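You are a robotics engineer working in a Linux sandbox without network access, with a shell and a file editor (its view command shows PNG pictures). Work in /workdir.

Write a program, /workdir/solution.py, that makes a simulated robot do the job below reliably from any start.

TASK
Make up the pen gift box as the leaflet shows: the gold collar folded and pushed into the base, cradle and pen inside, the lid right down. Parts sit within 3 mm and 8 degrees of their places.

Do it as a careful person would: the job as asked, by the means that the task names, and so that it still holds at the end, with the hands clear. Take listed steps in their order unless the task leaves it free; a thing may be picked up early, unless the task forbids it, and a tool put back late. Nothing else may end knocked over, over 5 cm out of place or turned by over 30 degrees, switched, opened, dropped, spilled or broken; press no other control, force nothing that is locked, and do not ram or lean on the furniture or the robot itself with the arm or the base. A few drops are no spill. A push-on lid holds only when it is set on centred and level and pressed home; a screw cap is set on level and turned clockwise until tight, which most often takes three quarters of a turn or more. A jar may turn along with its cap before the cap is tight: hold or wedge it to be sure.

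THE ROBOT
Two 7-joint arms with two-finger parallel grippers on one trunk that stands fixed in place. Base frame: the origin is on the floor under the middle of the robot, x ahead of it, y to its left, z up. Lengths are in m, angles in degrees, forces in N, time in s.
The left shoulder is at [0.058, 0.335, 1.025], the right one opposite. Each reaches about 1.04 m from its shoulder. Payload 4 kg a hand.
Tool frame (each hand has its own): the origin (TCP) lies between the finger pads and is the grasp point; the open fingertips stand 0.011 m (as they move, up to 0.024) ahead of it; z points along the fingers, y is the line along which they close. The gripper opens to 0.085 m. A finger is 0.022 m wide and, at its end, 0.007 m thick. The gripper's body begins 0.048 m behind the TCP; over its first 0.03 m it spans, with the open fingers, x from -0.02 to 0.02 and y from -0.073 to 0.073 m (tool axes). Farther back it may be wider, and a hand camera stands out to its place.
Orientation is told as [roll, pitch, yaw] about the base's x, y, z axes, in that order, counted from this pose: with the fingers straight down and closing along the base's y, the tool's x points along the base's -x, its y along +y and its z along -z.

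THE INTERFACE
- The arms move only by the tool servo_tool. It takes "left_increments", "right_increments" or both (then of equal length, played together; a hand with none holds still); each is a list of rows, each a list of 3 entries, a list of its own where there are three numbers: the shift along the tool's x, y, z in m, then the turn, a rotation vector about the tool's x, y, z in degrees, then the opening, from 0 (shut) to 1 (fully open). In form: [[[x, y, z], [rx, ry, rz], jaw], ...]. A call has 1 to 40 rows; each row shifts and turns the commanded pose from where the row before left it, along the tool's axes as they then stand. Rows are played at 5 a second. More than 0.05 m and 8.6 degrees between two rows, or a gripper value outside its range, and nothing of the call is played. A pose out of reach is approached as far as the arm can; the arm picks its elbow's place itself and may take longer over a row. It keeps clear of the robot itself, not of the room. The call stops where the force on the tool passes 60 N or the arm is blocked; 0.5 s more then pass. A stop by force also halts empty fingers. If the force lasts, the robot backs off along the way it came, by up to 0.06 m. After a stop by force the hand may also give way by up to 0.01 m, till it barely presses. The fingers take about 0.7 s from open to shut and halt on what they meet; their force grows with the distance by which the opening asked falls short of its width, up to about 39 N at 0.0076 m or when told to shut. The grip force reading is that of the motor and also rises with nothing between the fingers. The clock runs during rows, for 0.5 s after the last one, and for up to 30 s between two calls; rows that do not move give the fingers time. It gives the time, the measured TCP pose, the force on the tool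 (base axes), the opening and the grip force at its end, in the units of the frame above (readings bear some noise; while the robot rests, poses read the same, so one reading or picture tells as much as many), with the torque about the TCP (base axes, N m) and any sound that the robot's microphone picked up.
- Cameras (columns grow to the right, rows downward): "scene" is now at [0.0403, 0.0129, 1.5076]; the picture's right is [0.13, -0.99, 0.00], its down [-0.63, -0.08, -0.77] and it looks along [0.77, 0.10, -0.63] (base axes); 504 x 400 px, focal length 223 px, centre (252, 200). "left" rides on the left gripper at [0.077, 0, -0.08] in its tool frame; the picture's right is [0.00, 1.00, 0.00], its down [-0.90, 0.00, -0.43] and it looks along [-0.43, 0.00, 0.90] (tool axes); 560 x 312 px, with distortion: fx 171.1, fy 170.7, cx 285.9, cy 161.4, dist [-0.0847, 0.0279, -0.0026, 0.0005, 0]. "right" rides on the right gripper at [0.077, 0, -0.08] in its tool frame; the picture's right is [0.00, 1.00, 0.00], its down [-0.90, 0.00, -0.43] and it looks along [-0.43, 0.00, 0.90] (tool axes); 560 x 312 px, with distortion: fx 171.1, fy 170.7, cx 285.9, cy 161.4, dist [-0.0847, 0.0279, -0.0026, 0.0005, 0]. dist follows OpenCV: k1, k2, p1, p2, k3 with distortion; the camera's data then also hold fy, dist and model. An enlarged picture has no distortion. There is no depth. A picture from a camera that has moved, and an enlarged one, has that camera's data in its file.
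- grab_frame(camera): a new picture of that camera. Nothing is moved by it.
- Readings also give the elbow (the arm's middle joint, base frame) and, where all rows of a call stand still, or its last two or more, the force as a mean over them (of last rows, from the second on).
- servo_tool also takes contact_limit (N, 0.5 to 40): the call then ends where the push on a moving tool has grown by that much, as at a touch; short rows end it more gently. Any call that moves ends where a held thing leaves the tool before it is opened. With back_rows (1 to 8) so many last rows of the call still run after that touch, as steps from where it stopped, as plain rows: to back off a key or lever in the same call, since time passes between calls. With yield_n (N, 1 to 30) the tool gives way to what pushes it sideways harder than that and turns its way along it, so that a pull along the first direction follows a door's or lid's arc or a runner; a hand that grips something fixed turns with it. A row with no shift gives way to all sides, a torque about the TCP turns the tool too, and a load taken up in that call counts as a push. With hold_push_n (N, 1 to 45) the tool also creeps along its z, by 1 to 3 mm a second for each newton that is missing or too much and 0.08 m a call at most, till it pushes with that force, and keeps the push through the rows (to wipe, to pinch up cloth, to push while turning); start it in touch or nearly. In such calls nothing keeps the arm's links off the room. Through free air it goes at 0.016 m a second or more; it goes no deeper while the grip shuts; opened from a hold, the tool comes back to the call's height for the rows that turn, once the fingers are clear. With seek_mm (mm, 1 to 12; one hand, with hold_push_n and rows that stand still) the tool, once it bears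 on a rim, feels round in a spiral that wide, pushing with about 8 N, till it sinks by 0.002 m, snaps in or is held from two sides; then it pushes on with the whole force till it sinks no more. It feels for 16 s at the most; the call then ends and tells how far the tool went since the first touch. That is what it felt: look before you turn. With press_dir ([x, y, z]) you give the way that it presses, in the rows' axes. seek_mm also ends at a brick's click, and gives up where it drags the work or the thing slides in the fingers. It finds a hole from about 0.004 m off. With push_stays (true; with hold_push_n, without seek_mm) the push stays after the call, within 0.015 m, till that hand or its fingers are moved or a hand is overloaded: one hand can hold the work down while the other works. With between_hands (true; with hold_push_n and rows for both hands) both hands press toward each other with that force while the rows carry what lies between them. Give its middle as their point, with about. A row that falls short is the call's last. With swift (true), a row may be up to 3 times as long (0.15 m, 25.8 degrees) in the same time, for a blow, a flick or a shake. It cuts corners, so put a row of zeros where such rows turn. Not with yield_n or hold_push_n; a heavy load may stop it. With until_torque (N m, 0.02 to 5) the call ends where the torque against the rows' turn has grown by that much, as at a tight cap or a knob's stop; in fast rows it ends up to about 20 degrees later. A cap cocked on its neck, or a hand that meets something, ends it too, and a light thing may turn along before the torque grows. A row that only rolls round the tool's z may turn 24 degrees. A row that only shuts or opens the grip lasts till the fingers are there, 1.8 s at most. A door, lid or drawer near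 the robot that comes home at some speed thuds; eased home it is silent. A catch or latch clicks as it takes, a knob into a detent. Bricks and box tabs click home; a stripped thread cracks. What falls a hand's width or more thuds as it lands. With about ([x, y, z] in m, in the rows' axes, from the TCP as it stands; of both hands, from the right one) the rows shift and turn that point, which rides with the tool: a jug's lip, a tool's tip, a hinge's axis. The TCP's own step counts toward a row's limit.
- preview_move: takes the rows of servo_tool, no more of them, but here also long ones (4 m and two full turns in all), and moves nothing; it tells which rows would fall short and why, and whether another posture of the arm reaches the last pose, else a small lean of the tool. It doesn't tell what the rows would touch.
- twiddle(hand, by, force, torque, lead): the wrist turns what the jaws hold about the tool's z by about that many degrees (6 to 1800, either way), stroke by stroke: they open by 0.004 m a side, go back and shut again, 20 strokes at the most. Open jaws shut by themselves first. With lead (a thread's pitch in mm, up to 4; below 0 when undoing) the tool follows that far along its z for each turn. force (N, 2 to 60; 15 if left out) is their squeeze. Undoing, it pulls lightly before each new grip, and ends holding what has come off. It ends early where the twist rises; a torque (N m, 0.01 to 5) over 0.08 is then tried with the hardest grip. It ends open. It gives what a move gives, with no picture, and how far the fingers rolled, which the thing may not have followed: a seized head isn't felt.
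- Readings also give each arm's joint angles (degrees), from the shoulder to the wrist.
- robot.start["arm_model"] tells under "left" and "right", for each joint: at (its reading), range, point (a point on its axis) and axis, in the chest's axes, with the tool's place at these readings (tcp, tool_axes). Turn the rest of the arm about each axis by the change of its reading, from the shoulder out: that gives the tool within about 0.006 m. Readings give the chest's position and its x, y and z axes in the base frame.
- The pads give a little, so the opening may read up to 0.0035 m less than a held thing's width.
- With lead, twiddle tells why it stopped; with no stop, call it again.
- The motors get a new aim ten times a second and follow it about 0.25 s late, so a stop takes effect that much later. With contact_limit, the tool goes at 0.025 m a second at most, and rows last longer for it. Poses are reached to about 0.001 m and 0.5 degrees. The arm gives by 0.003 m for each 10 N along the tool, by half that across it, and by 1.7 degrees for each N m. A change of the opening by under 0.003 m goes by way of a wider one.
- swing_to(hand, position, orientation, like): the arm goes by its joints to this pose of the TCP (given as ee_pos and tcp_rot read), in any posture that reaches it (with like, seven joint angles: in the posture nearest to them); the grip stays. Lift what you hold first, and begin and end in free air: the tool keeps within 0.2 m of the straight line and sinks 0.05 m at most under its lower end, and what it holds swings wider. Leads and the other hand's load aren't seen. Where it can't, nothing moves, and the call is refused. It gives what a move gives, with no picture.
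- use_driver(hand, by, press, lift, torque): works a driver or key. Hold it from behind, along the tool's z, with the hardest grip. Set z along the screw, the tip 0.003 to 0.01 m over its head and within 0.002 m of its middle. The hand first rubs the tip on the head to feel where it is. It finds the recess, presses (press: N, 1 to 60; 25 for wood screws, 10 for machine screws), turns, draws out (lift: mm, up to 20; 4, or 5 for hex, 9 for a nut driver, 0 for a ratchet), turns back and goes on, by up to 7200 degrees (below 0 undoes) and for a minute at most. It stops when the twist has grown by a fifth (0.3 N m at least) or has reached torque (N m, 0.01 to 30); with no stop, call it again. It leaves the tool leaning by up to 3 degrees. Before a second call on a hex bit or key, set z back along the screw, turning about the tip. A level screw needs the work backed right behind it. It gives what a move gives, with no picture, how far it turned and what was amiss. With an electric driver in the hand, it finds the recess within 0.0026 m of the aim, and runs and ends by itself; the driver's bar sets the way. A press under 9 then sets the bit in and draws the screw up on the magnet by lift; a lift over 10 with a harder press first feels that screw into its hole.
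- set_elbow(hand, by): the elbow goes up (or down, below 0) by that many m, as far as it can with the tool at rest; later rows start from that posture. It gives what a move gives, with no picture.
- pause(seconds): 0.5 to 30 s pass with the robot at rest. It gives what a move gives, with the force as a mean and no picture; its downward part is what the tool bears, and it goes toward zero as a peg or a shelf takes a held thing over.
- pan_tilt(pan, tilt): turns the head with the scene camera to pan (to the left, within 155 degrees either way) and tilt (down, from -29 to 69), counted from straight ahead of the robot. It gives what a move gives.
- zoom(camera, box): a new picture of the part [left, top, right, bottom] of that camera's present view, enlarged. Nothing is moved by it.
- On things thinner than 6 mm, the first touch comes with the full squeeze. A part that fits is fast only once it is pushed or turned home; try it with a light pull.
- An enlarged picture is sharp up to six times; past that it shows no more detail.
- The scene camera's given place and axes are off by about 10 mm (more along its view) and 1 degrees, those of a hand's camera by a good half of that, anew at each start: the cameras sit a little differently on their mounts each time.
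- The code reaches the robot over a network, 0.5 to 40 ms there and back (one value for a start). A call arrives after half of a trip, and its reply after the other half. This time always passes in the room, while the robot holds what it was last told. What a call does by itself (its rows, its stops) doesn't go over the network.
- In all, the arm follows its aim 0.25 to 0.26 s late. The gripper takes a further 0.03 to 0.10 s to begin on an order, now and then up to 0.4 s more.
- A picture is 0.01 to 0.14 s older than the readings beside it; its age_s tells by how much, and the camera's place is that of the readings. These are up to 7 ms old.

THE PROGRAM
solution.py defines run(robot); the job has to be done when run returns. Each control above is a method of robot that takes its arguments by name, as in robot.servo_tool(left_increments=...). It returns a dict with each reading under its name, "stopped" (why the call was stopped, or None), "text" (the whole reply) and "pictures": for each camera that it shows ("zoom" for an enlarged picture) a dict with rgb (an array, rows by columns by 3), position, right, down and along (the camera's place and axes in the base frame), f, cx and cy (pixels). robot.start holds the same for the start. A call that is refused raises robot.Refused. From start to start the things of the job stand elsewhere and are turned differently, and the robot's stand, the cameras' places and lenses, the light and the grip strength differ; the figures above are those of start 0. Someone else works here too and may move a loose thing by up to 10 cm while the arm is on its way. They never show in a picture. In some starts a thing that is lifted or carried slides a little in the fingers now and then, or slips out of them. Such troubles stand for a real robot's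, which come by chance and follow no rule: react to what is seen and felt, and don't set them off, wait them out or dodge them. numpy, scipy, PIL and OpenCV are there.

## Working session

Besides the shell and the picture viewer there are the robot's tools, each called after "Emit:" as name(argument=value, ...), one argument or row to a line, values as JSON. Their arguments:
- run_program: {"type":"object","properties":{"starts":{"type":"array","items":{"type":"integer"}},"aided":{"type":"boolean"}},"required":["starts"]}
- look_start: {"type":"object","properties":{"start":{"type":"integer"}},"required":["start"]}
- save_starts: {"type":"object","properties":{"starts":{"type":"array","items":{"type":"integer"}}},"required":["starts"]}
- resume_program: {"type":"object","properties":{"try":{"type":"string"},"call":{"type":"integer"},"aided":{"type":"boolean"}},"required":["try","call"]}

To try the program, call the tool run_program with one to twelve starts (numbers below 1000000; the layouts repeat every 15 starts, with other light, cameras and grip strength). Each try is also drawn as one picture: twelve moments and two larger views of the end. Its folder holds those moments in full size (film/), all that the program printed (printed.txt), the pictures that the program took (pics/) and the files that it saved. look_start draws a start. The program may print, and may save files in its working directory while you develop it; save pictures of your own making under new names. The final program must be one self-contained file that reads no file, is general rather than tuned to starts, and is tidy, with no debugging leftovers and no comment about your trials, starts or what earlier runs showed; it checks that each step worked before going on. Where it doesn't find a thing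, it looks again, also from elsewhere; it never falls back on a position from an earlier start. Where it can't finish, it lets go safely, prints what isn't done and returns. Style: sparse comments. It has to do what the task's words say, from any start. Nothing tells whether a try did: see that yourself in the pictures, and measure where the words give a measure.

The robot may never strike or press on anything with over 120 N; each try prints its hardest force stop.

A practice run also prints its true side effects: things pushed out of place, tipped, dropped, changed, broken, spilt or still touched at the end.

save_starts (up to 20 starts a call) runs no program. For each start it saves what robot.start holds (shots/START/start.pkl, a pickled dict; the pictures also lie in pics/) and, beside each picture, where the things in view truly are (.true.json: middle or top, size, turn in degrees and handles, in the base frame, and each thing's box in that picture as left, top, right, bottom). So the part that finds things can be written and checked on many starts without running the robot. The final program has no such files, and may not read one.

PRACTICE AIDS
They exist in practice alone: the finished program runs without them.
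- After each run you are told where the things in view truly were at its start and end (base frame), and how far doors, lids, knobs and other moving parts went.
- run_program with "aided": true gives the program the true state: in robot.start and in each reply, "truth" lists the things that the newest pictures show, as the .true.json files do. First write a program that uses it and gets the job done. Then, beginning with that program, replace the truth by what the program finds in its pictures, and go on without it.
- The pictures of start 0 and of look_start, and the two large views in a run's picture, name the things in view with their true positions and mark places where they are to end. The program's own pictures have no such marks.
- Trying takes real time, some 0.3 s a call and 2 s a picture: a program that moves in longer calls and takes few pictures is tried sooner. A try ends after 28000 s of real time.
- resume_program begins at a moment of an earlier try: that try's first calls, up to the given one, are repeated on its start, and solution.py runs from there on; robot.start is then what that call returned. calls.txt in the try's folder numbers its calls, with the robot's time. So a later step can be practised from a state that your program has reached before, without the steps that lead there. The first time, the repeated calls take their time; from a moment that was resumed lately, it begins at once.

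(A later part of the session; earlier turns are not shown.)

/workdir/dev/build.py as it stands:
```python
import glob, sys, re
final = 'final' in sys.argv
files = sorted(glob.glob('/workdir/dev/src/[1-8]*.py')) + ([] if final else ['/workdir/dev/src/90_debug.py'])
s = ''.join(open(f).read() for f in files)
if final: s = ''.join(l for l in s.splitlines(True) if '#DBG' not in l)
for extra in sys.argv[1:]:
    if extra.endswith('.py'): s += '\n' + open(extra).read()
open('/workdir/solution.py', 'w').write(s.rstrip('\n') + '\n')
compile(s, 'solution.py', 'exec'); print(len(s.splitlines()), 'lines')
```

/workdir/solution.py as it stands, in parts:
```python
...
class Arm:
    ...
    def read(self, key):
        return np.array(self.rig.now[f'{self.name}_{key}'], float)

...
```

```bash
cd /workdir; ls runs/002_start0 runs/002_start0/pics; ls runs/003_start0/pics; grep -n "leaflet\|Leaflet" -r dev/*.py dev/src | head; sed -n 1,60p dev/src/30_shapes.py
```

```text
runs/002_start0:
calls.txt
film
film.png
pics
printed.txt
solution.py

runs/002_start0/pics:
000_left.json
000_left.png
000_right.json
000_right.png
000_scene.json
000_scene.png
001_zoom.json
001_zoom.png
002_zoom.json
002_zoom.png
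003_zoom.json
003_zoom.png
004_zoom.json
004_zoom.png
005_zoom.json
005_zoom.png
006_zoom.json
006_zoom.png
007_zoom.json
007_zoom.png
008_zoom.json
008_zoom.png
009_zoom.json
009_zoom.png
000_left.json
000_left.png
000_right.json
000_right.png
000_scene.json
000_scene.png
004_left.json
004_left.png
005_zoom.json
005_zoom.png
006_zoom.json
006_zoom.png
010_left.json
010_left.png
011_zoom.json
011_zoom.png
014_left.json
014_left.png
015_zoom.json
015_zoom.png
019_left.json
019_left.png
020_zoom.json
020_zoom.png
025_right.json
025_right.png
026_zoom.json
026_zoom.png
030_right.json
030_right.png
031_zoom.json
031_zoom.png
034_right.json
034_right.png
035_zoom.json
035_zoom.png
dev/src/60_job.py:2:    """The steps of the leaflet."""
# Shapes are lists of convex parts (colour, corner points): x along the length, z up from the underside.
LENGTH, WIDTH, BASE_HEIGHT, LID_HEIGHT, BOARD = 0.172, 0.058, 0.024, 0.020, 0.0025
CARD, FLAP, HINGE_X, HINGE_Y, BLOCK_HEIGHT = 0.0015, 0.033, 0.0822, 0.0252, 0.012
CRADLE_LENGTH, CRADLE_WIDTH, CRADLE_HEIGHT, RIDGE, RIDGE_HEIGHT = 0.161, 0.047, 0.022, 0.018, 0.019
PEN_LENGTH, PEN_WIDTH = 0.1364, 0.012
FLOOR = 0.003
RIM = FLOOR + CARD / 2 + FLAP
SEATS = {'collar': BASE_HEIGHT, 'cradle': FLOOR + CARD, 'pen': 0.0205, 'lid': BASE_HEIGHT}
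FLAP_WAYS = [Y, -Y, X, -X]


def block(x, y, z):
    """Corners of a block; each size is a range, or one length centred on zero."""
    return np.array(list(product(*[s if isinstance(s, tuple) else (-s / 2, s / 2) for s in (x, y, z)])))


def flap_frame(k, bend):
    """Middle of a flap's crease, and its axes: outward over the flap, along the crease, its inner face."""
    out = FLAP_WAYS[k]
    axes = frame(Z * cos(bend) - out * sin(bend), out * cos(bend) + Z * sin(bend))
    return out * (HINGE_Y if k < 2 else HINGE_X) + Z * CARD / 2, axes


def collar_shape(bends):
    parts = [('card', block(2 * HINGE_X, 2 * HINGE_Y, (0, CARD)))]
    for k, bend in enumerate(bends):
        half, cut = (HINGE_X if k < 2 else HINGE_Y) - 0.0012, 0.003
        corners = [(0, half), (FLAP - cut, half), (FLAP, half - cut)]
        points = np.array([[a, b * s, c * CARD / 2] for a, b in corners for s in (1, -1) for c in (1, -1)])
        crease, axes = flap_frame(k, bend)
        parts.append(('card', crease + points @ axes.T))
    return parts


def base_shape(_):
    parts = [('green', block(LENGTH, WIDTH, (0, BOARD)))]
    for s in (1, -1):
        parts.append(('green', block(LENGTH, (s * (WIDTH / 2 - BOARD), s * WIDTH / 2), (0, BASE_HEIGHT))))
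        parts.append(('green', block((s * (LENGTH / 2 - BOARD), s * LENGTH / 2), WIDTH, (0, BASE_HEIGHT))))
    return parts


def box_shape(form):
    """The base with the collar in it; the form holds the four bends and how far the two long walls stand proud."""
    proud = [form[4:].mean(), *form[4:], form[4:].mean(), form[4:].mean()]
    return base_shape(()) + [(colour, points + Z * (FLOOR + lift)) for (colour, points), lift in zip(collar_shape(form[:4]), proud)]


def closed_shape(form):
    """The box with its lid on; the form holds how far the lid is off its place."""
    return [('lid', block(LENGTH, WIDTH, (0, BASE_HEIGHT))), ('lid', block(LENGTH, WIDTH, (0, LID_HEIGHT)) + Z * BASE_HEIGHT + form)]


def lid_shape(_):
    return [('lid', block(LENGTH, WIDTH, (0, LID_HEIGHT)))]


def cradle_shape(_):
    ends = [('black', block((s * 0.071, s * 0.076), RIDGE, (0, CRADLE_HEIGHT))) for s in (1, -1)]
    return [('black', block(CRADLE_LENGTH, CRADLE_WIDTH, (0, 0.002))), ('black', block(0.152, RIDGE, (0, RIDGE_HEIGHT)))] + ends
```

View /workdir/runs/002_start0/pics/001_zoom.png

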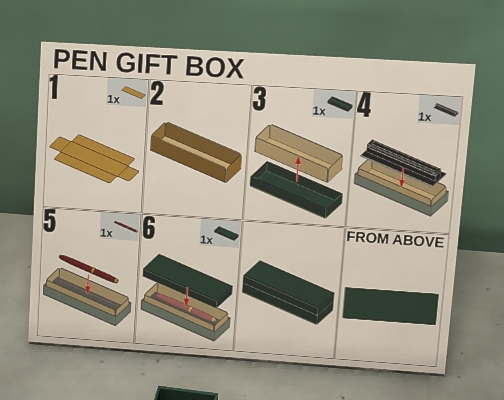

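View /workdir/runs/002_start0/pics/002_zoom.png

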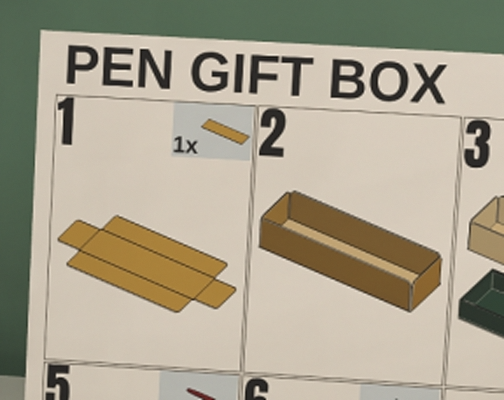

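```bash
cd /workdir; cp -r dev/src /tmp/src_058; python3 dev/build.py final; grep -n "DBG\|truth\|open(\|pickle\|import " solution.py; python3 - <<'E'
import ast, re
src = open('/workdir/solution.py').read()
t = ast.parse(src)
names = [n.name for n in ast.walk(t) if isinstance(n, (ast.FunctionDef, ast.ClassDef))]
for n in ast.walk(t):
    if isinstance(n, ast.Name) and isinstance(n.ctx, ast.Store): names.append(n.id)
    if isinstance(n, ast.alias): names.append(n.asname or n.name)
for n in sorted(set(names)):
    if len(re.findall(r'\b%s\b' % re.escape(n), src)) < 2: print('once:', n)
for f in ast.walk(t):
    if isinstance(f, ast.FunctionDef):
        st = {n.id for n in ast.walk(f) if isinstance(n, ast.Name) and isinstance(n.ctx, ast.Store)} | {a.arg for a in f.args.args}
        ld = {n.id for n in ast.walk(f) if isinstance(n, ast.Name) and isinstance(n.ctx, ast.Load)}
        if st - ld - {'_', 'self'}: print(f.name, st - ld - {'_', 'self'})
print(max(len(l) for l in src.split('\n')))
E
grep -n "#" solution.py; sed -n 1,90p solution.py
```

```text
1780 lines
2:from collections import namedtuple
3:from contextlib import suppress
4:from itertools import product
6:import cv2
7:import numpy as np
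8:from scipy.spatial import ConvexHull
9:from scipy.spatial.transform import Rotation
once: run
sweep {'x', 'y'}
insert_cradle {'R'}
150
310:# Shapes are lists of convex parts (colour, corner points): x along the length, z up from the underside.
407:# grip: the width between the fingers; low: the fingertips' height over the underside; play: that of the form.
634:    if colour == 'card':  # its cut edges are lit brightly, so only the hue tells where it ends
755:# awkward: the thing that had better be moved first.
1368:            # Card that is down on the table is caught only by the corners of leaning fingers.
1670:        # Between the walls the fingers open only a little, and could catch the cradle's ridge: they open wide just above.
1702:        # A lid that has begun to go on is never lifted again: it would draw the collar out.
"""Makes up the pen gift box: collar folded into the base, cradle and pen inside, lid on."""
from collections import namedtuple
from contextlib import suppress
from itertools import product

import cv2
import numpy as np
from scipy.spatial import ConvexHull
from scipy.spatial.transform import Rotation

X, Y, Z = np.eye(3)
OPEN, FINGER = 0.085, 0.022
CAMERA_AT = np.array([0.077, 0.0, -0.08])
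CAMERA_AXES = np.array([[0.0, 1.0, 0.0], [-0.902, 0.0, -0.431], [-0.431, 0.0, 0.902]]).T


class Setback(Exception):
    """A step did not work out; the table has to be looked at again."""


def unit(v):
    return np.asarray(v, float) / np.linalg.norm(v)


def cos(degrees):
    return np.cos(np.radians(degrees))


def sin(degrees):
    return np.sin(np.radians(degrees))


def wrap(degrees, period=360):
    return (degrees + period / 2) % period - period / 2


def heading(degrees):
    return np.array([cos(degrees), sin(degrees), 0.0])


def bearing(v):
    return np.degrees(np.arctan2(v[1], v[0]))


def spin(degrees):
    """Rotation matrix of a rotation vector in degrees."""
    return cv2.Rodrigues(np.radians(np.asarray(degrees, float)))[0]


def turn_of(R):
    return Rotation.from_matrix(R).as_rotvec(degrees=True)


def frame(z, x):
    z = unit(z)
    x = unit(x - z * (z @ x))
    return np.c_[x, np.cross(z, x), z]


def downward(azimuth, tilt=0.0):
    """Tool pointing down, camera toward the azimuth, fingers leaning that way by the tilt."""
    return frame(heading(azimuth) * sin(tilt) - Z * cos(tilt), heading(azimuth))


def fingertip(gap):
    """How far the fingertips stand ahead of the TCP at an opening."""
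    return np.interp(gap, [0, 0.02, 0.04, 0.058, 0.072, OPEN], [0.0237, 0.0235, 0.022, 0.0188, 0.015, 0.011])


class Chain:
    """Kinematics of one arm, with the last joint unlimited."""

    def __init__(self, model, chest):
        self.zero = np.radians(model['at'])
        self.low, self.high = np.radians(model['range']).T
        self.low[6], self.high[6] = -np.inf, np.inf
        self.points = np.array(model['point']) + chest
        self.axes = np.array([unit(a) for a in model['axis']])
        self.tcp, self.tool = np.array(model['tcp']) + chest, np.array(model['tool_axes']).T

    def forward(self, q):
        R, t, points, axes = np.eye(3), np.zeros(3), [], []
        turns = Rotation.from_rotvec(self.axes * (q - self.zero)[:, None]).as_matrix()
        for point, axis, turn in zip(self.points, self.axes, turns):
            points.append(R @ point + t)
            axes.append(R @ axis)
            t, R = t + R @ (point - turn @ point), R @ turn
        return R @ self.tcp + t, R @ self.tool, np.array(points), np.array(axes)

    def inverse(self, p, R, q):
```

```bash
cd /workdir; grep -v "#DBG" dev/src/50_bench.py
```

```text
# awkward: the thing that had better be moved first.
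Grip = namedtuple('Grip', 'cost arm p R gap awkward')


class Bench:
    """Looking at the table, and picking things up and putting them down on it."""
    MIDDLE, HALF, CELL = np.array([0.72, 0.0]), (0.3, 0.6), 0.003
    CARRY = 0.06

    def __init__(self, robot):
        self.rig = Rig(robot)
        self.arms = self.rig.arms
        self.cameras, self.lenses = {}, dict(robot.start['pictures'])
        self.table = 0.74
        self.things, self.leads, self.packed = {}, {}, []
        self.box, self.bends = 'base', np.zeros(4)
        self.overview = self.top = self.bare = None

    def picture(self, name, points=None, margin=0.025):
        """A view from a camera, enlarged to the points."""
        lens = self.lenses[name]
        self.rig.rest()
        size = np.array(lens['rgb'].shape[1::-1])
        middle, half = size / 2, size / 2
        if points is not None:
            if name == 'scene':
                origin, axes = np.array(lens['position']), np.array([lens['right'], lens['down'], lens['along']]).T
            else:
                arm = getattr(self.rig, name)
                origin, axes = arm.pos + arm.axes @ CAMERA_AT, arm.axes @ CAMERA_AXES
            local = (points - origin) @ axes
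            depth = np.maximum(local[:, 2:], 0.02)
            pixels, pad = local[:, :2] / depth * lens['f'] + [lens['cx'], lens['cy']], margin * lens['f'] / depth
            low, high = np.maximum((pixels - pad).min(0), 0), np.minimum((pixels + pad).max(0), size)
            half = half * np.clip(((high - low) / size).max(), 1 / 6, 1)
            middle = np.clip((low + high) / 2, half, size - half)
        reply = self.rig.call('zoom', camera=name, box=[int(round(v)) for v in (*(middle - half), *(middle + half))])
        about = solids('robot', [('robot', part) for arm in self.arms for part in arm.body(arm.name != name)])
        for thing in [*self.things.values(), *[arm.carried for arm in self.arms if arm.load]]:
            about += solids(thing.name, thing.parts())
        return View(self.cameras[name], reply['pictures']['zoom'], about)

    def rise(self, arm, height):
        if arm.p[2] < self.table + height - 0.01:
            arm.move(arm.within_reach(np.r_[arm.p[:2], self.table + height], arm.R), step=0.02)

    def park(self, arm):
        spot = np.array([0.45, 0.5 * arm.side, self.table + 0.26])
        if not arm.load and np.linalg.norm(arm.p - spot) > 0.02:
            self.rise(arm, 0.12)
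            arm.travel(spot, downward(0), OPEN)
            arm.unwind([-20, 18, 0, 93, 0, 69, 25])

    def look_from(self, arm, target, swing=0, tilt=14, distance=0.2):
        """Brings a hand's camera to face the target over the fingers."""
        R = downward(bearing(target - arm.shoulder) + swing * arm.side, tilt)
        self.rise(arm, 0.1)
        arm.travel(target - R @ (distance * np.array([-sin(14), 0, cos(14)]) + CAMERA_AT), R, OPEN)

    def grid(self, z):
        return level_grid([*self.MIDDLE, z], self.HALF, self.CELL)

    def survey(self, *names):
        """Parks the hands, maps the table top with the scene camera and notes where the things lie."""
        for arm in self.arms:
            self.park(arm)
        if self.overview is None:
            self.rig.call('pan_tilt', pan=0, tilt=49)
            self.lenses['scene'] = self.rig.call('grab_frame', camera='scene')['pictures']['scene']
        view = self.overview = self.picture('scene', np.array([[x, y, self.table] for x in (0.52, 1.0) for y in (-0.5, 0.5)]))
        pixels = view.project(self.grid(self.table))
        bare = (view.sample(view.maps['table'], pixels) > 0.5) & view.shows(pixels)
        self.bare = cv2.morphologyEx(bare.astype(np.uint8), cv2.MORPH_CLOSE, np.ones((2, 2)))
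        outlines, _ = cv2.findContours(self.bare, cv2.RETR_EXTERNAL, cv2.CHAIN_APPROX_SIMPLE)
        self.top = cv2.fillConvexPoly(np.zeros_like(self.bare), cv2.convexHull(max(outlines, key=cv2.contourArea)), 1)
        for name in set(names) & set(self.things):
            known = self.things[name]
            seen = fit([view], known, [0.006, 0.006, 0, 0, 0, 3])
            if seen.match < 0.6 or np.linalg.norm(seen.p - known.p) > 0.012:
                self.lose(name, known.p)
                view.about = view.others(name)
        for name in names:
            thing = name not in self.things and self.detect(name, view)
            if thing:
                self.things[name] = thing
                view.about += solids(name, thing.parts())
        rest = self.detect('rest', view)
        if rest and (rest.match > 0.7 or 'rest' not in self.things):
            self.things['rest'] = rest

    def lose(self, name, place):
        self.things.pop(name, None)
        self.leads[name] = place

    def last_place(self, name):
        return self.things[name].p if name in self.things else self.leads.get(name)

    def cells(self, points):
        cells = np.rint((points[..., :2] - self.MIDDLE + self.HALF) / self.CELL).astype(int)
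        cells = np.clip(cells, 0, np.array(self.top.shape) - 1)
        return cells[..., 0], cells[..., 1]

    def lying(self, name, p, yaw, height=0.0):
        return Thing(name, [*p[:2], self.table + height], spin(yaw * Z), self.bends if name == 'collar' else None)

    def on_box(self, name, p):
        return name in SEATS and self.box in self.things and self.things[self.box].covers(p, 0.005)

    def refine(self, views, guess, reach=0.012):
        """Fits a thing near the guess: lying level, unless the hands' cameras show that it leans on something."""
        name, form = guess.name, np.array(guess.kind.play)
        z, roll, pitch = {'pen': (0.003, 0, 3), 'collar': (0.007, 1, 1)}.get(name, (0.0004, 0, 0))
        close, boxed = views[-1].camera.name != 'scene', self.on_box(name, guess.p)
        level = guess if z > 0.001 or boxed else Thing(name, [*guess.p[:2], self.table], spin(guess.yaw * Z), guess.form)
        found = fit(views, level, [0.01, 0.01, z, roll, pitch, 8, *form], reach)
        if close and min(found.matches) < 0.75 and len(form):
            found = best_of([found, fit(views, level, [0.01, 0.01, z, roll, pitch, 8, *4 * form], reach)])
        if close and found.match < (0.95 if name == 'collar' else 0.8) and name in (*SEATS, self.box):
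            roll, heights = 12 * (name != 'pen'), (0.012, RIM) if boxed else (0.012,)
            starts = [level.nudged([0, 0, height + self.table - level.p[2], 0, pitch]) for height in heights for pitch in (0, -12, 12)]
            if name == 'collar':
                starts += [starts[0].nudged([0, 0, 0, 0, 0, turn]).nudged([0, 0, 0, tilt]) for turn in (0, 180) for tilt in (-18, 18)]
            loose = best_of(fit(views, start, [0.015, 0.015, 0.012, roll, 10, 8, *form], 0.02) for start in [guess] + starts)
            if loose.match > max(0.7, found.match + min(0.15, 0.5 * (1 - found.match))):
                found = loose
        if not top_fits(views[-1], found):
            found.match = 0.0
        return found

    def spots(self, name, view, near=None, count=3):
        """Places and yaws where a view shows a patch like the thing."""
        kind, z = KINDS[name], self.table + (BLOCK_HEIGHT if name == 'collar' else KINDS[name].height / 2)
        grid = self.grid(z) if near is None else level_grid([*near[:2], z], (0.22, 0.22), self.CELL)
        taken = [thing.p for other, thing in self.things.items() if other != name and {name, other} <= {'base', 'lid'}]
        return [(p, yaw) for p, yaw in sightings(view, kind.colours, kind.length, kind.width, grid, self.top[self.cells(grid)] > 0, count)
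                if all(np.linalg.norm((p - other)[:2]) > 0.025 for other in taken)]

    def detect(self, name, view, near=None):
        """The best match for a thing in a view, or None."""
        turns = (0, 180) if name == 'collar' and self.bends.any() else (0,)
        found = [self.refine([view], self.lying(name, p, yaw + turn, SEATS[name] if self.on_box(name, p) else BLOCK_HEIGHT * (name == 'collar')))
                 for p, yaw in self.spots(name, view, near) for turn in turns]
        return best_of(thing for thing in found if thing.match > (0.35 if name == 'rest' else 0.5))

    def nearest(self, place):
        return min([arm for arm in self.arms if not arm.load], key=lambda arm: np.linalg.norm(place - arm.shoulder))

    def find(self, name):
        """A thing as last seen; if it is missing, the hands' cameras look for it in the likely places and then all over."""
        if name not in self.things:
            places = [p for p, _ in self.spots(name, self.overview, count=2)] + [(x, y) for x in (0.62, 0.82) for y in (0.3, 0.0, -0.3)]
            for place in [self.leads[name]] + places if name in self.leads else places:
                target = np.r_[place[:2], self.table]
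                arm = self.nearest(target)
                self.park(self.rig.other(arm))
                self.look_from(arm, target, 0, 25, 0.26)
                thing = self.detect(name, self.picture(arm.name), target)
                if thing:
                    self.things[name] = thing
                    break
            else:
                raise Setback(f'the {name} is nowhere to be seen')
        return self.things[name]

    def sight(self, name, arm, earlier=()):
        """Measures a thing with a hand's camera; gives the views that agree on it, or none if it has moved."""
        guess = self.things[name]
        views = [*earlier, self.picture(arm.name, guess.points())]
        thing = self.refine(views, guess)
        if min(*thing.matches, thing.match) < 0.6:
            views, thing = [], self.detect(name, self.picture(arm.name), guess.p)
        if thing is None:
            self.lose(name, guess.p)
            raise Setback(f'the {name} is not where it was')
        self.things[name] = thing
        return views if np.linalg.norm((thing.p - guess.p)[:2]) < (0.005 if earlier else 0.025) else []

    def sight_neighbours(self, name, arm):
        near = [thing for other, thing in self.things.items()
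                if other not in (name, 'support', self.box, *self.packed) and thing.clearance(self.things[name].spread()) < 0.035]
        view = near and self.picture(arm.name)
        for thing in near:
            seen = self.refine([view], thing)
            if seen.match > 0.6:
                self.things[thing.name] = seen

    def aim_scene(self, thing, view):
        """Brings the scene camera's view into line with a thing that a hand's camera has measured."""
        scene = self.cameras['scene']
        seen = best_of(fit([view], thing, [0], reach, [scene]) for reach in (0.006, 0.015))
        if seen.match > 0.5:
            scene.offset = seen.offsets[0]

    def calibrate(self):
        """Works out how the cameras sit, and the table's height, from views of the flat collar."""
        self.cameras, self.things = {name: Camera(name) for name in ('scene', 'left', 'right')}, {}
        self.survey()
        spots = self.spots('collar', self.overview, count=1)
        collar = self.lying('collar', *spots[0], BLOCK_HEIGHT) if spots else self.find('collar')
        from_scene, views, places = collar.p, [], []
        for arm in self.arms:
            for swing, tilt, distance in [(0, 10, 0.28), (70, 30, 0.21), (0, 20, 0.2), (-70, 30, 0.21), (-20, 5, 0.2)]:
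                self.look_from(arm, collar.p, swing, tilt, distance)
                views.append(self.picture(arm.name, collar.points(), 0.03 if swing or tilt > 10 else 0.08))
                spots = self.spots('collar', views[-1], collar.p, 1)
                if not spots:
                    raise Setback('the collar is not in view')
                places.append(spots[0][0])
                collar = self.lying('collar', np.median(places, 0), spots[0][1] if len(places) == 1 else collar.yaw, BLOCK_HEIGHT)
            self.park(arm)
        hands = [self.cameras[arm.name] for arm in self.arms]
        collar = fit(views, collar, [0.02, 0.02, 0.02, 0, 0, 8], 0.028, hands)
        if min(collar.matches) < 0.9:
            collar = fit(views, collar, [0.02, 0.02, 0.02, 10, 10, 8, *collar.kind.play], 0.02, hands)
        if min(collar.matches) < 0.68:
            raise Setback('the views of the collar do not agree')
        for camera, offset in zip(hands, collar.offsets):
            camera.offset = offset
        self.cameras['scene'].offset[:3] = self.overview.axes.T @ (collar.p - from_scene)
        self.aim_scene(collar, self.overview)
        self.cameras['scene'].play /= 7
        on_block, off_block = collar.p[2] - BLOCK_HEIGHT, collar.points()[:, 2].min()
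        self.table = min(on_block, off_block, key=lambda height: abs(height - self.table))
        self.things = {'support': self.lying('support', collar.p, collar.yaw)}

    def crowding(self, points, *ignored):
        """How deep the points reach into the room around other things, and the thing that is most in the way."""
        depths = {name: np.clip(0.003 - thing.clearance(points + Z * 0.0025), 0, 0.015)
                  for name, thing in self.things.items() if name not in (*ignored, *self.packed)}
        worst = max(depths, key=depths.get, default=None)
        return sum(depths.values()), worst if worst and depths[worst] > 0.0025 else None

    def grip_pose(self, thing, azimuth, tilt, shift, roll):
        kind = thing.kind
        R = thing.R @ spin(roll * X) @ downward(azimuth, tilt)
        tip = thing.at([shift, 0, kind.low + 0.011 * sin(tilt)]) + (R[:, 2] - thing.R[:, 2] * (R[:, 2] @ thing.R[:, 2])) * 0.006
        lowest = tip[2] - 0.011 * abs(R[2, 0]) - (kind.grip / 2 + 0.018) * abs(R[2, 1])
        return tip - R[:, 2] * fingertip(kind.grip) + Z * max(0.0, self.table + 0.0005 - lowest), R

    def plan_grip(self, thing, arms, goal, rolls):
        """The easiest grip across the thing from which the arm also reaches the goal, or None. Tilt, skew and roll add reach."""
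        kind, options = thing.kind, []
        tilts, shifts = ((4, 12, 20, 30), (0.012, 0.026, 0.04)) if thing.name == 'pen' else ((15, 25, 35, 42), (0.012, 0.026))
        boxed = thing.name != 'lid' and self.on_box(thing.name, thing.p)
        skews, slacks = ((0,), (min(0.007, 0.0213 - kind.grip),)) if boxed else ((0, 12, -12, 23, -23), (0.014, 0.007))
        for arm, flip, tilt, skew, shift, roll in product(arms, (0, 180), tilts, skews, (0, *shifts, *np.negative(shifts)), rolls):
            p, R = self.grip_pose(thing, flip + skew, tilt, shift, roll)
            spare = min(arm.spare_reach(p, R), arm.spare_reach(p + Z * 0.05, R))
            swing = abs(wrap(bearing(R[:, 0]) - bearing(p - arm.shoulder)))
            if spare < 0 or swing > 120:
                continue
            load = thing.squeezed(p, R)
            end, axes = load.hand_for(self.turned_for(arm, load, goal))
            if min(arm.spare_reach(end, axes), arm.spare_reach(end + Z * 0.06, axes)) > 0:
                cost = tilt / 25 + abs(skew) * (0.04 + 2 * kind.grip) + abs(shift) * 40 + roll ** 2 / 20 + swing / 200 + max(0, 0.015 - spare) * 50
                span = (kind.grip + 0.024 * abs(sin(skew))) / cos(skew) + 0.012 * abs(sin(roll))
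                options += [(cost + 0.012 / slack, arm, p, R, min(OPEN, span + slack), skew, roll, load) for slack in slacks]
        best = None
        for cost, arm, p, R, gap, skew, roll, load in sorted(options, key=lambda option: option[0]):
            if best and cost > best.cost:
                break
            points = p + np.r_[finger_points(gap), finger_points(kind.grip)] @ R.T
            points = np.r_[points, load.carried_by(p, R).spread()] if skew else points
            depth, blocker = self.crowding(points, thing.name, *[self.box] * self.on_box(thing.name, thing.p))
            if not best or cost + 1200 * depth < best.cost:
                best = Grip(cost + 1200 * depth, arm, p, R, gap, blocker or (thing.name if roll or (skew and kind.grip > FINGER) else None))
        return best

    def choose_grip(self, thing, goal, arms):
        """A grip with one of these arms if possible, and with a roll only if need be."""
        plans = (self.plan_grip(thing, hands, goal, rolls) for rolls in ((0,), (5, -5, 10, -10)) for hands in (arms, self.arms))
        return next(filter(None, plans), None)

    @staticmethod
    def turned_for(arm, load, goal):
        """The goal the way round in which the hand leans to its own side."""
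        lean = goal.R @ (load.R[0] + load.R[2]) * [1, 1, 0]
        return goal if lean @ (goal.p - arm.shoulder - Y * arm.side * 0.3) > 0 else goal.facing(-goal.R[:, 0])

    def grasp(self, arm, p, R, thing, beyond=0.0):
        """Goes straight down to the pose, or feels for the table a way beyond it, and shuts the fingers on the thing."""
        grip, gap = thing.kind.grip, arm.gap
        arm.settle(0.001)
        if arm.lower(p, 2.5, beyond) > (0.003 if thing.name == 'pen' else 0.005):
            raise Setback(f'something beside the {thing.name} is under the fingers')
        arm.move(gap=max(0.0, grip - 0.0065), rows=4)
        arm.move(rows=2)
        if not -0.004 < arm.width - grip < 0.003 + FINGER * abs(R[:, 1] @ thing.R[:, 0]):
            arm.move(gap=gap, rows=4)
            raise Setback(f'the fingers missed the {thing.name}')
        arm.load, arm.origin = thing.squeezed(arm.pos, arm.axes, arm.width), thing
        for name in [thing.name] + self.packed * (thing.name == self.box):
            self.things.pop(name, None)

    def approach(self, name, goal):
        """Brings a hand over a thing, measures it from two places, and gives the grip for it."""
        thing, arms, views = self.find(name), self.arms, []
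        for _ in range(8):
            grip = self.choose_grip(thing, goal, arms)
            if grip is None:
                raise Setback(f'the {name} is out of reach')
            _, arm, p, R, gap, _ = grip
            if [arm] != arms:
                self.park(self.rig.other(arm))
                arms, views = [arm], []
            if len(views) == 2:
                return grip
            aside = R[:, 1] * np.sign(R[:, 1] @ (arm.shoulder - p)) * 0.05
            self.rise(arm, 0.07)
            arm.travel(p + (Z * 0.045 if views else Z * 0.095 + aside), R, gap)
            views = self.sight(name, arm, views)
            thing = self.things[name]
            if len(views) == 1:
                self.sight_neighbours(name, arm)
        raise Setback(f'the {name} does not lie still')

    def take(self, name, grip):
        _, arm, p, R, gap, _ = grip
        arm.travel(p + Z * (KINDS[name].height + 0.006), R, gap)
        self.grasp(arm, p, R, self.things[name])
        arm.move(arm.within_reach(arm.p + Z * self.CARRY, R), step=0.02)
        self.check_load(arm)
        return arm

    def check_load(self, arm, *more_views):
        """Measures how the thing sits in the fingers."""
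        guess = arm.carried.squeezed(arm.pos, arm.axes, arm.width).carried_by(arm.pos, arm.axes)
        if arm.width < guess.kind.grip - 0.0045:
            raise Setback(f'the {guess.name} has slipped out')
        views = [*more_views, self.picture(arm.name, guess.points(), 0.015)]
        roll, form = 0.8 * (guess.name != 'pen'), guess.kind.play
        seen = fit(views, guess, [0.004, 0.0006, 0.002, roll, 2, 0.8, *form], 0.008)
        if seen.match < 0.8:
            tries = [fit(views, guess.nudged([x, 0, 0, 0, pitch]), [0.01, 0.0015, 0.005, 2 * roll, 8, 4, *form], 0.014)
                     for x, pitch in product((0, -0.015, 0.015), (0, -15, 15))]
            loose = best_of(tries)
            seen = loose if loose.match > seen.match + 0.05 else seen
        if seen.match < 0.45:
            raise Setback(f'the {guess.name} does not sit in the fingers')
        arm.carry(seen)

    def let_go(self, arm, widen=0.008):
        way = -arm.R[:, 2] if arm.gap == 0 else Z
        arm.load = None
        arm.move(np.r_[arm.p[:2], max(arm.p[2], arm.pos[2])], gap=min(OPEN, arm.width + widen), rows=3)
        arm.move(rows=1)
        arm.move(arm.within_reach(arm.p + way * 0.06, arm.R), step=0.015)

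    def put_down(self, arm, spot):
        goal = self.turned_for(arm, arm.load, spot)
        p, R = arm.load.hand_for(goal)
        arm.travel(p + Z * self.CARRY, R)
        self.check_load(arm)
        p, R = arm.load.hand_for(goal)
        arm.move(p + Z * 0.03, R, step=0.02)
        if arm.lower(p, 2.5, 0.005) > 0.008:
            arm.move(p + Z * self.CARRY, step=0.02)
            raise Setback(f'something lies where the {spot.name} was to go')
        self.things[spot.name] = arm.carried.placed(goal.p, goal.R)
        self.let_go(arm)

    def put_back(self, arm):
        """Sets the load down by feel: where it came from, or else in a free place."""
        name, origin = arm.load.name, arm.origin

        def pose(spot):
            ways = [arm.load.hand_for(spot.facing(way * spot.R[:, 0])) for way in (1, -1)]
            return min(ways, key=lambda way: np.linalg.norm(turn_of(way[1] @ arm.R.T)) + 360 * (arm.spare_reach(way[0] + Z * 0.03, way[1]) < 0))

        def reach(spot):
            return arm.spare_reach(*pose(spot)) - 0.005

        usable = reach(origin) > 0 and origin.lean < 5 and not self.crowding(origin.spread(), 'support', 'rest')[1]
        p, R = pose(origin if usable else self.free_spot(name, lambda spot: (reach(spot), 0)))
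        arm.move(arm.within_reach(arm.p + Z * max(0.0, self.table + self.CARRY - arm.carried.p[2]), arm.R), step=0.02)
        arm.travel(p + Z * self.CARRY, R)
        arm.lower(p, 2.5, 0.005)
        self.things[name] = arm.carried
        self.let_go(arm, 0.016 if arm.gap == 0 else 0.007)

    def free_spot(self, name, spare_reach):
        """The roomiest place for a thing near the middle of the table, within the reach asked for."""
        bare, view = self.bare.copy(), self.overview
        if name in self.things:
            own = np.zeros(view.rgb.shape[:2], np.uint8)
            cv2.fillConvexPoly(own, cv2.convexHull(view.project(self.things[name].points()).astype(np.int32)), 1)
            bare |= view.sample(cv2.dilate(own, np.ones((7, 7))), view.project(self.grid(self.table)))
        room = cv2.distanceTransform(bare & cv2.erode(self.top, np.ones((13, 13))), cv2.DIST_L2, 3) * self.CELL
        jaws = np.array([[x, s * (KINDS[name].grip / 2 + 0.011), 0] for x in (-0.012, 0.012) for s in (1, -1)])
        rim = np.r_[self.lying(name, (0, 0), 0).spread(), jaws]
        options = []
        for x, y, yaw in product(np.arange(0.52, 0.8, 0.009), np.arange(-0.3, 0.31, 0.015), (90, 75, 105, 60, 120)):
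            clear = room[self.cells(rim @ spin(yaw * Z).T + [x, y, 0])].min()
            if clear > 0:
                options.append((min(clear, 0.025) - 0.03 * np.hypot(x - 0.6, y) - abs(yaw - 90) * 5e-5, x, y, yaw))
        best, loose = None, [thing for other, thing in self.things.items() if other in SEATS and other not in (name, *self.packed)]
        for score, x, y, yaw in sorted(options, reverse=True):
            if best and score < best[0]:
                break
            spot = self.lying(name, [x, y], yaw)
            needed, wished = spare_reach(spot)
            score += 0.3 * np.clip(wished, -0.025, 0) - 0.3 * sum(max(0, 0.028 - spot.clearance(thing.spread(0.4))) for thing in loose)
            if needed > 0 and (not best or score > best[0]) and not self.crowding(spot.spread(), name)[1]:
                best = score, spot
        if not best:
            raise Setback(f'there is no room for the {name}')
        return best[1]
```

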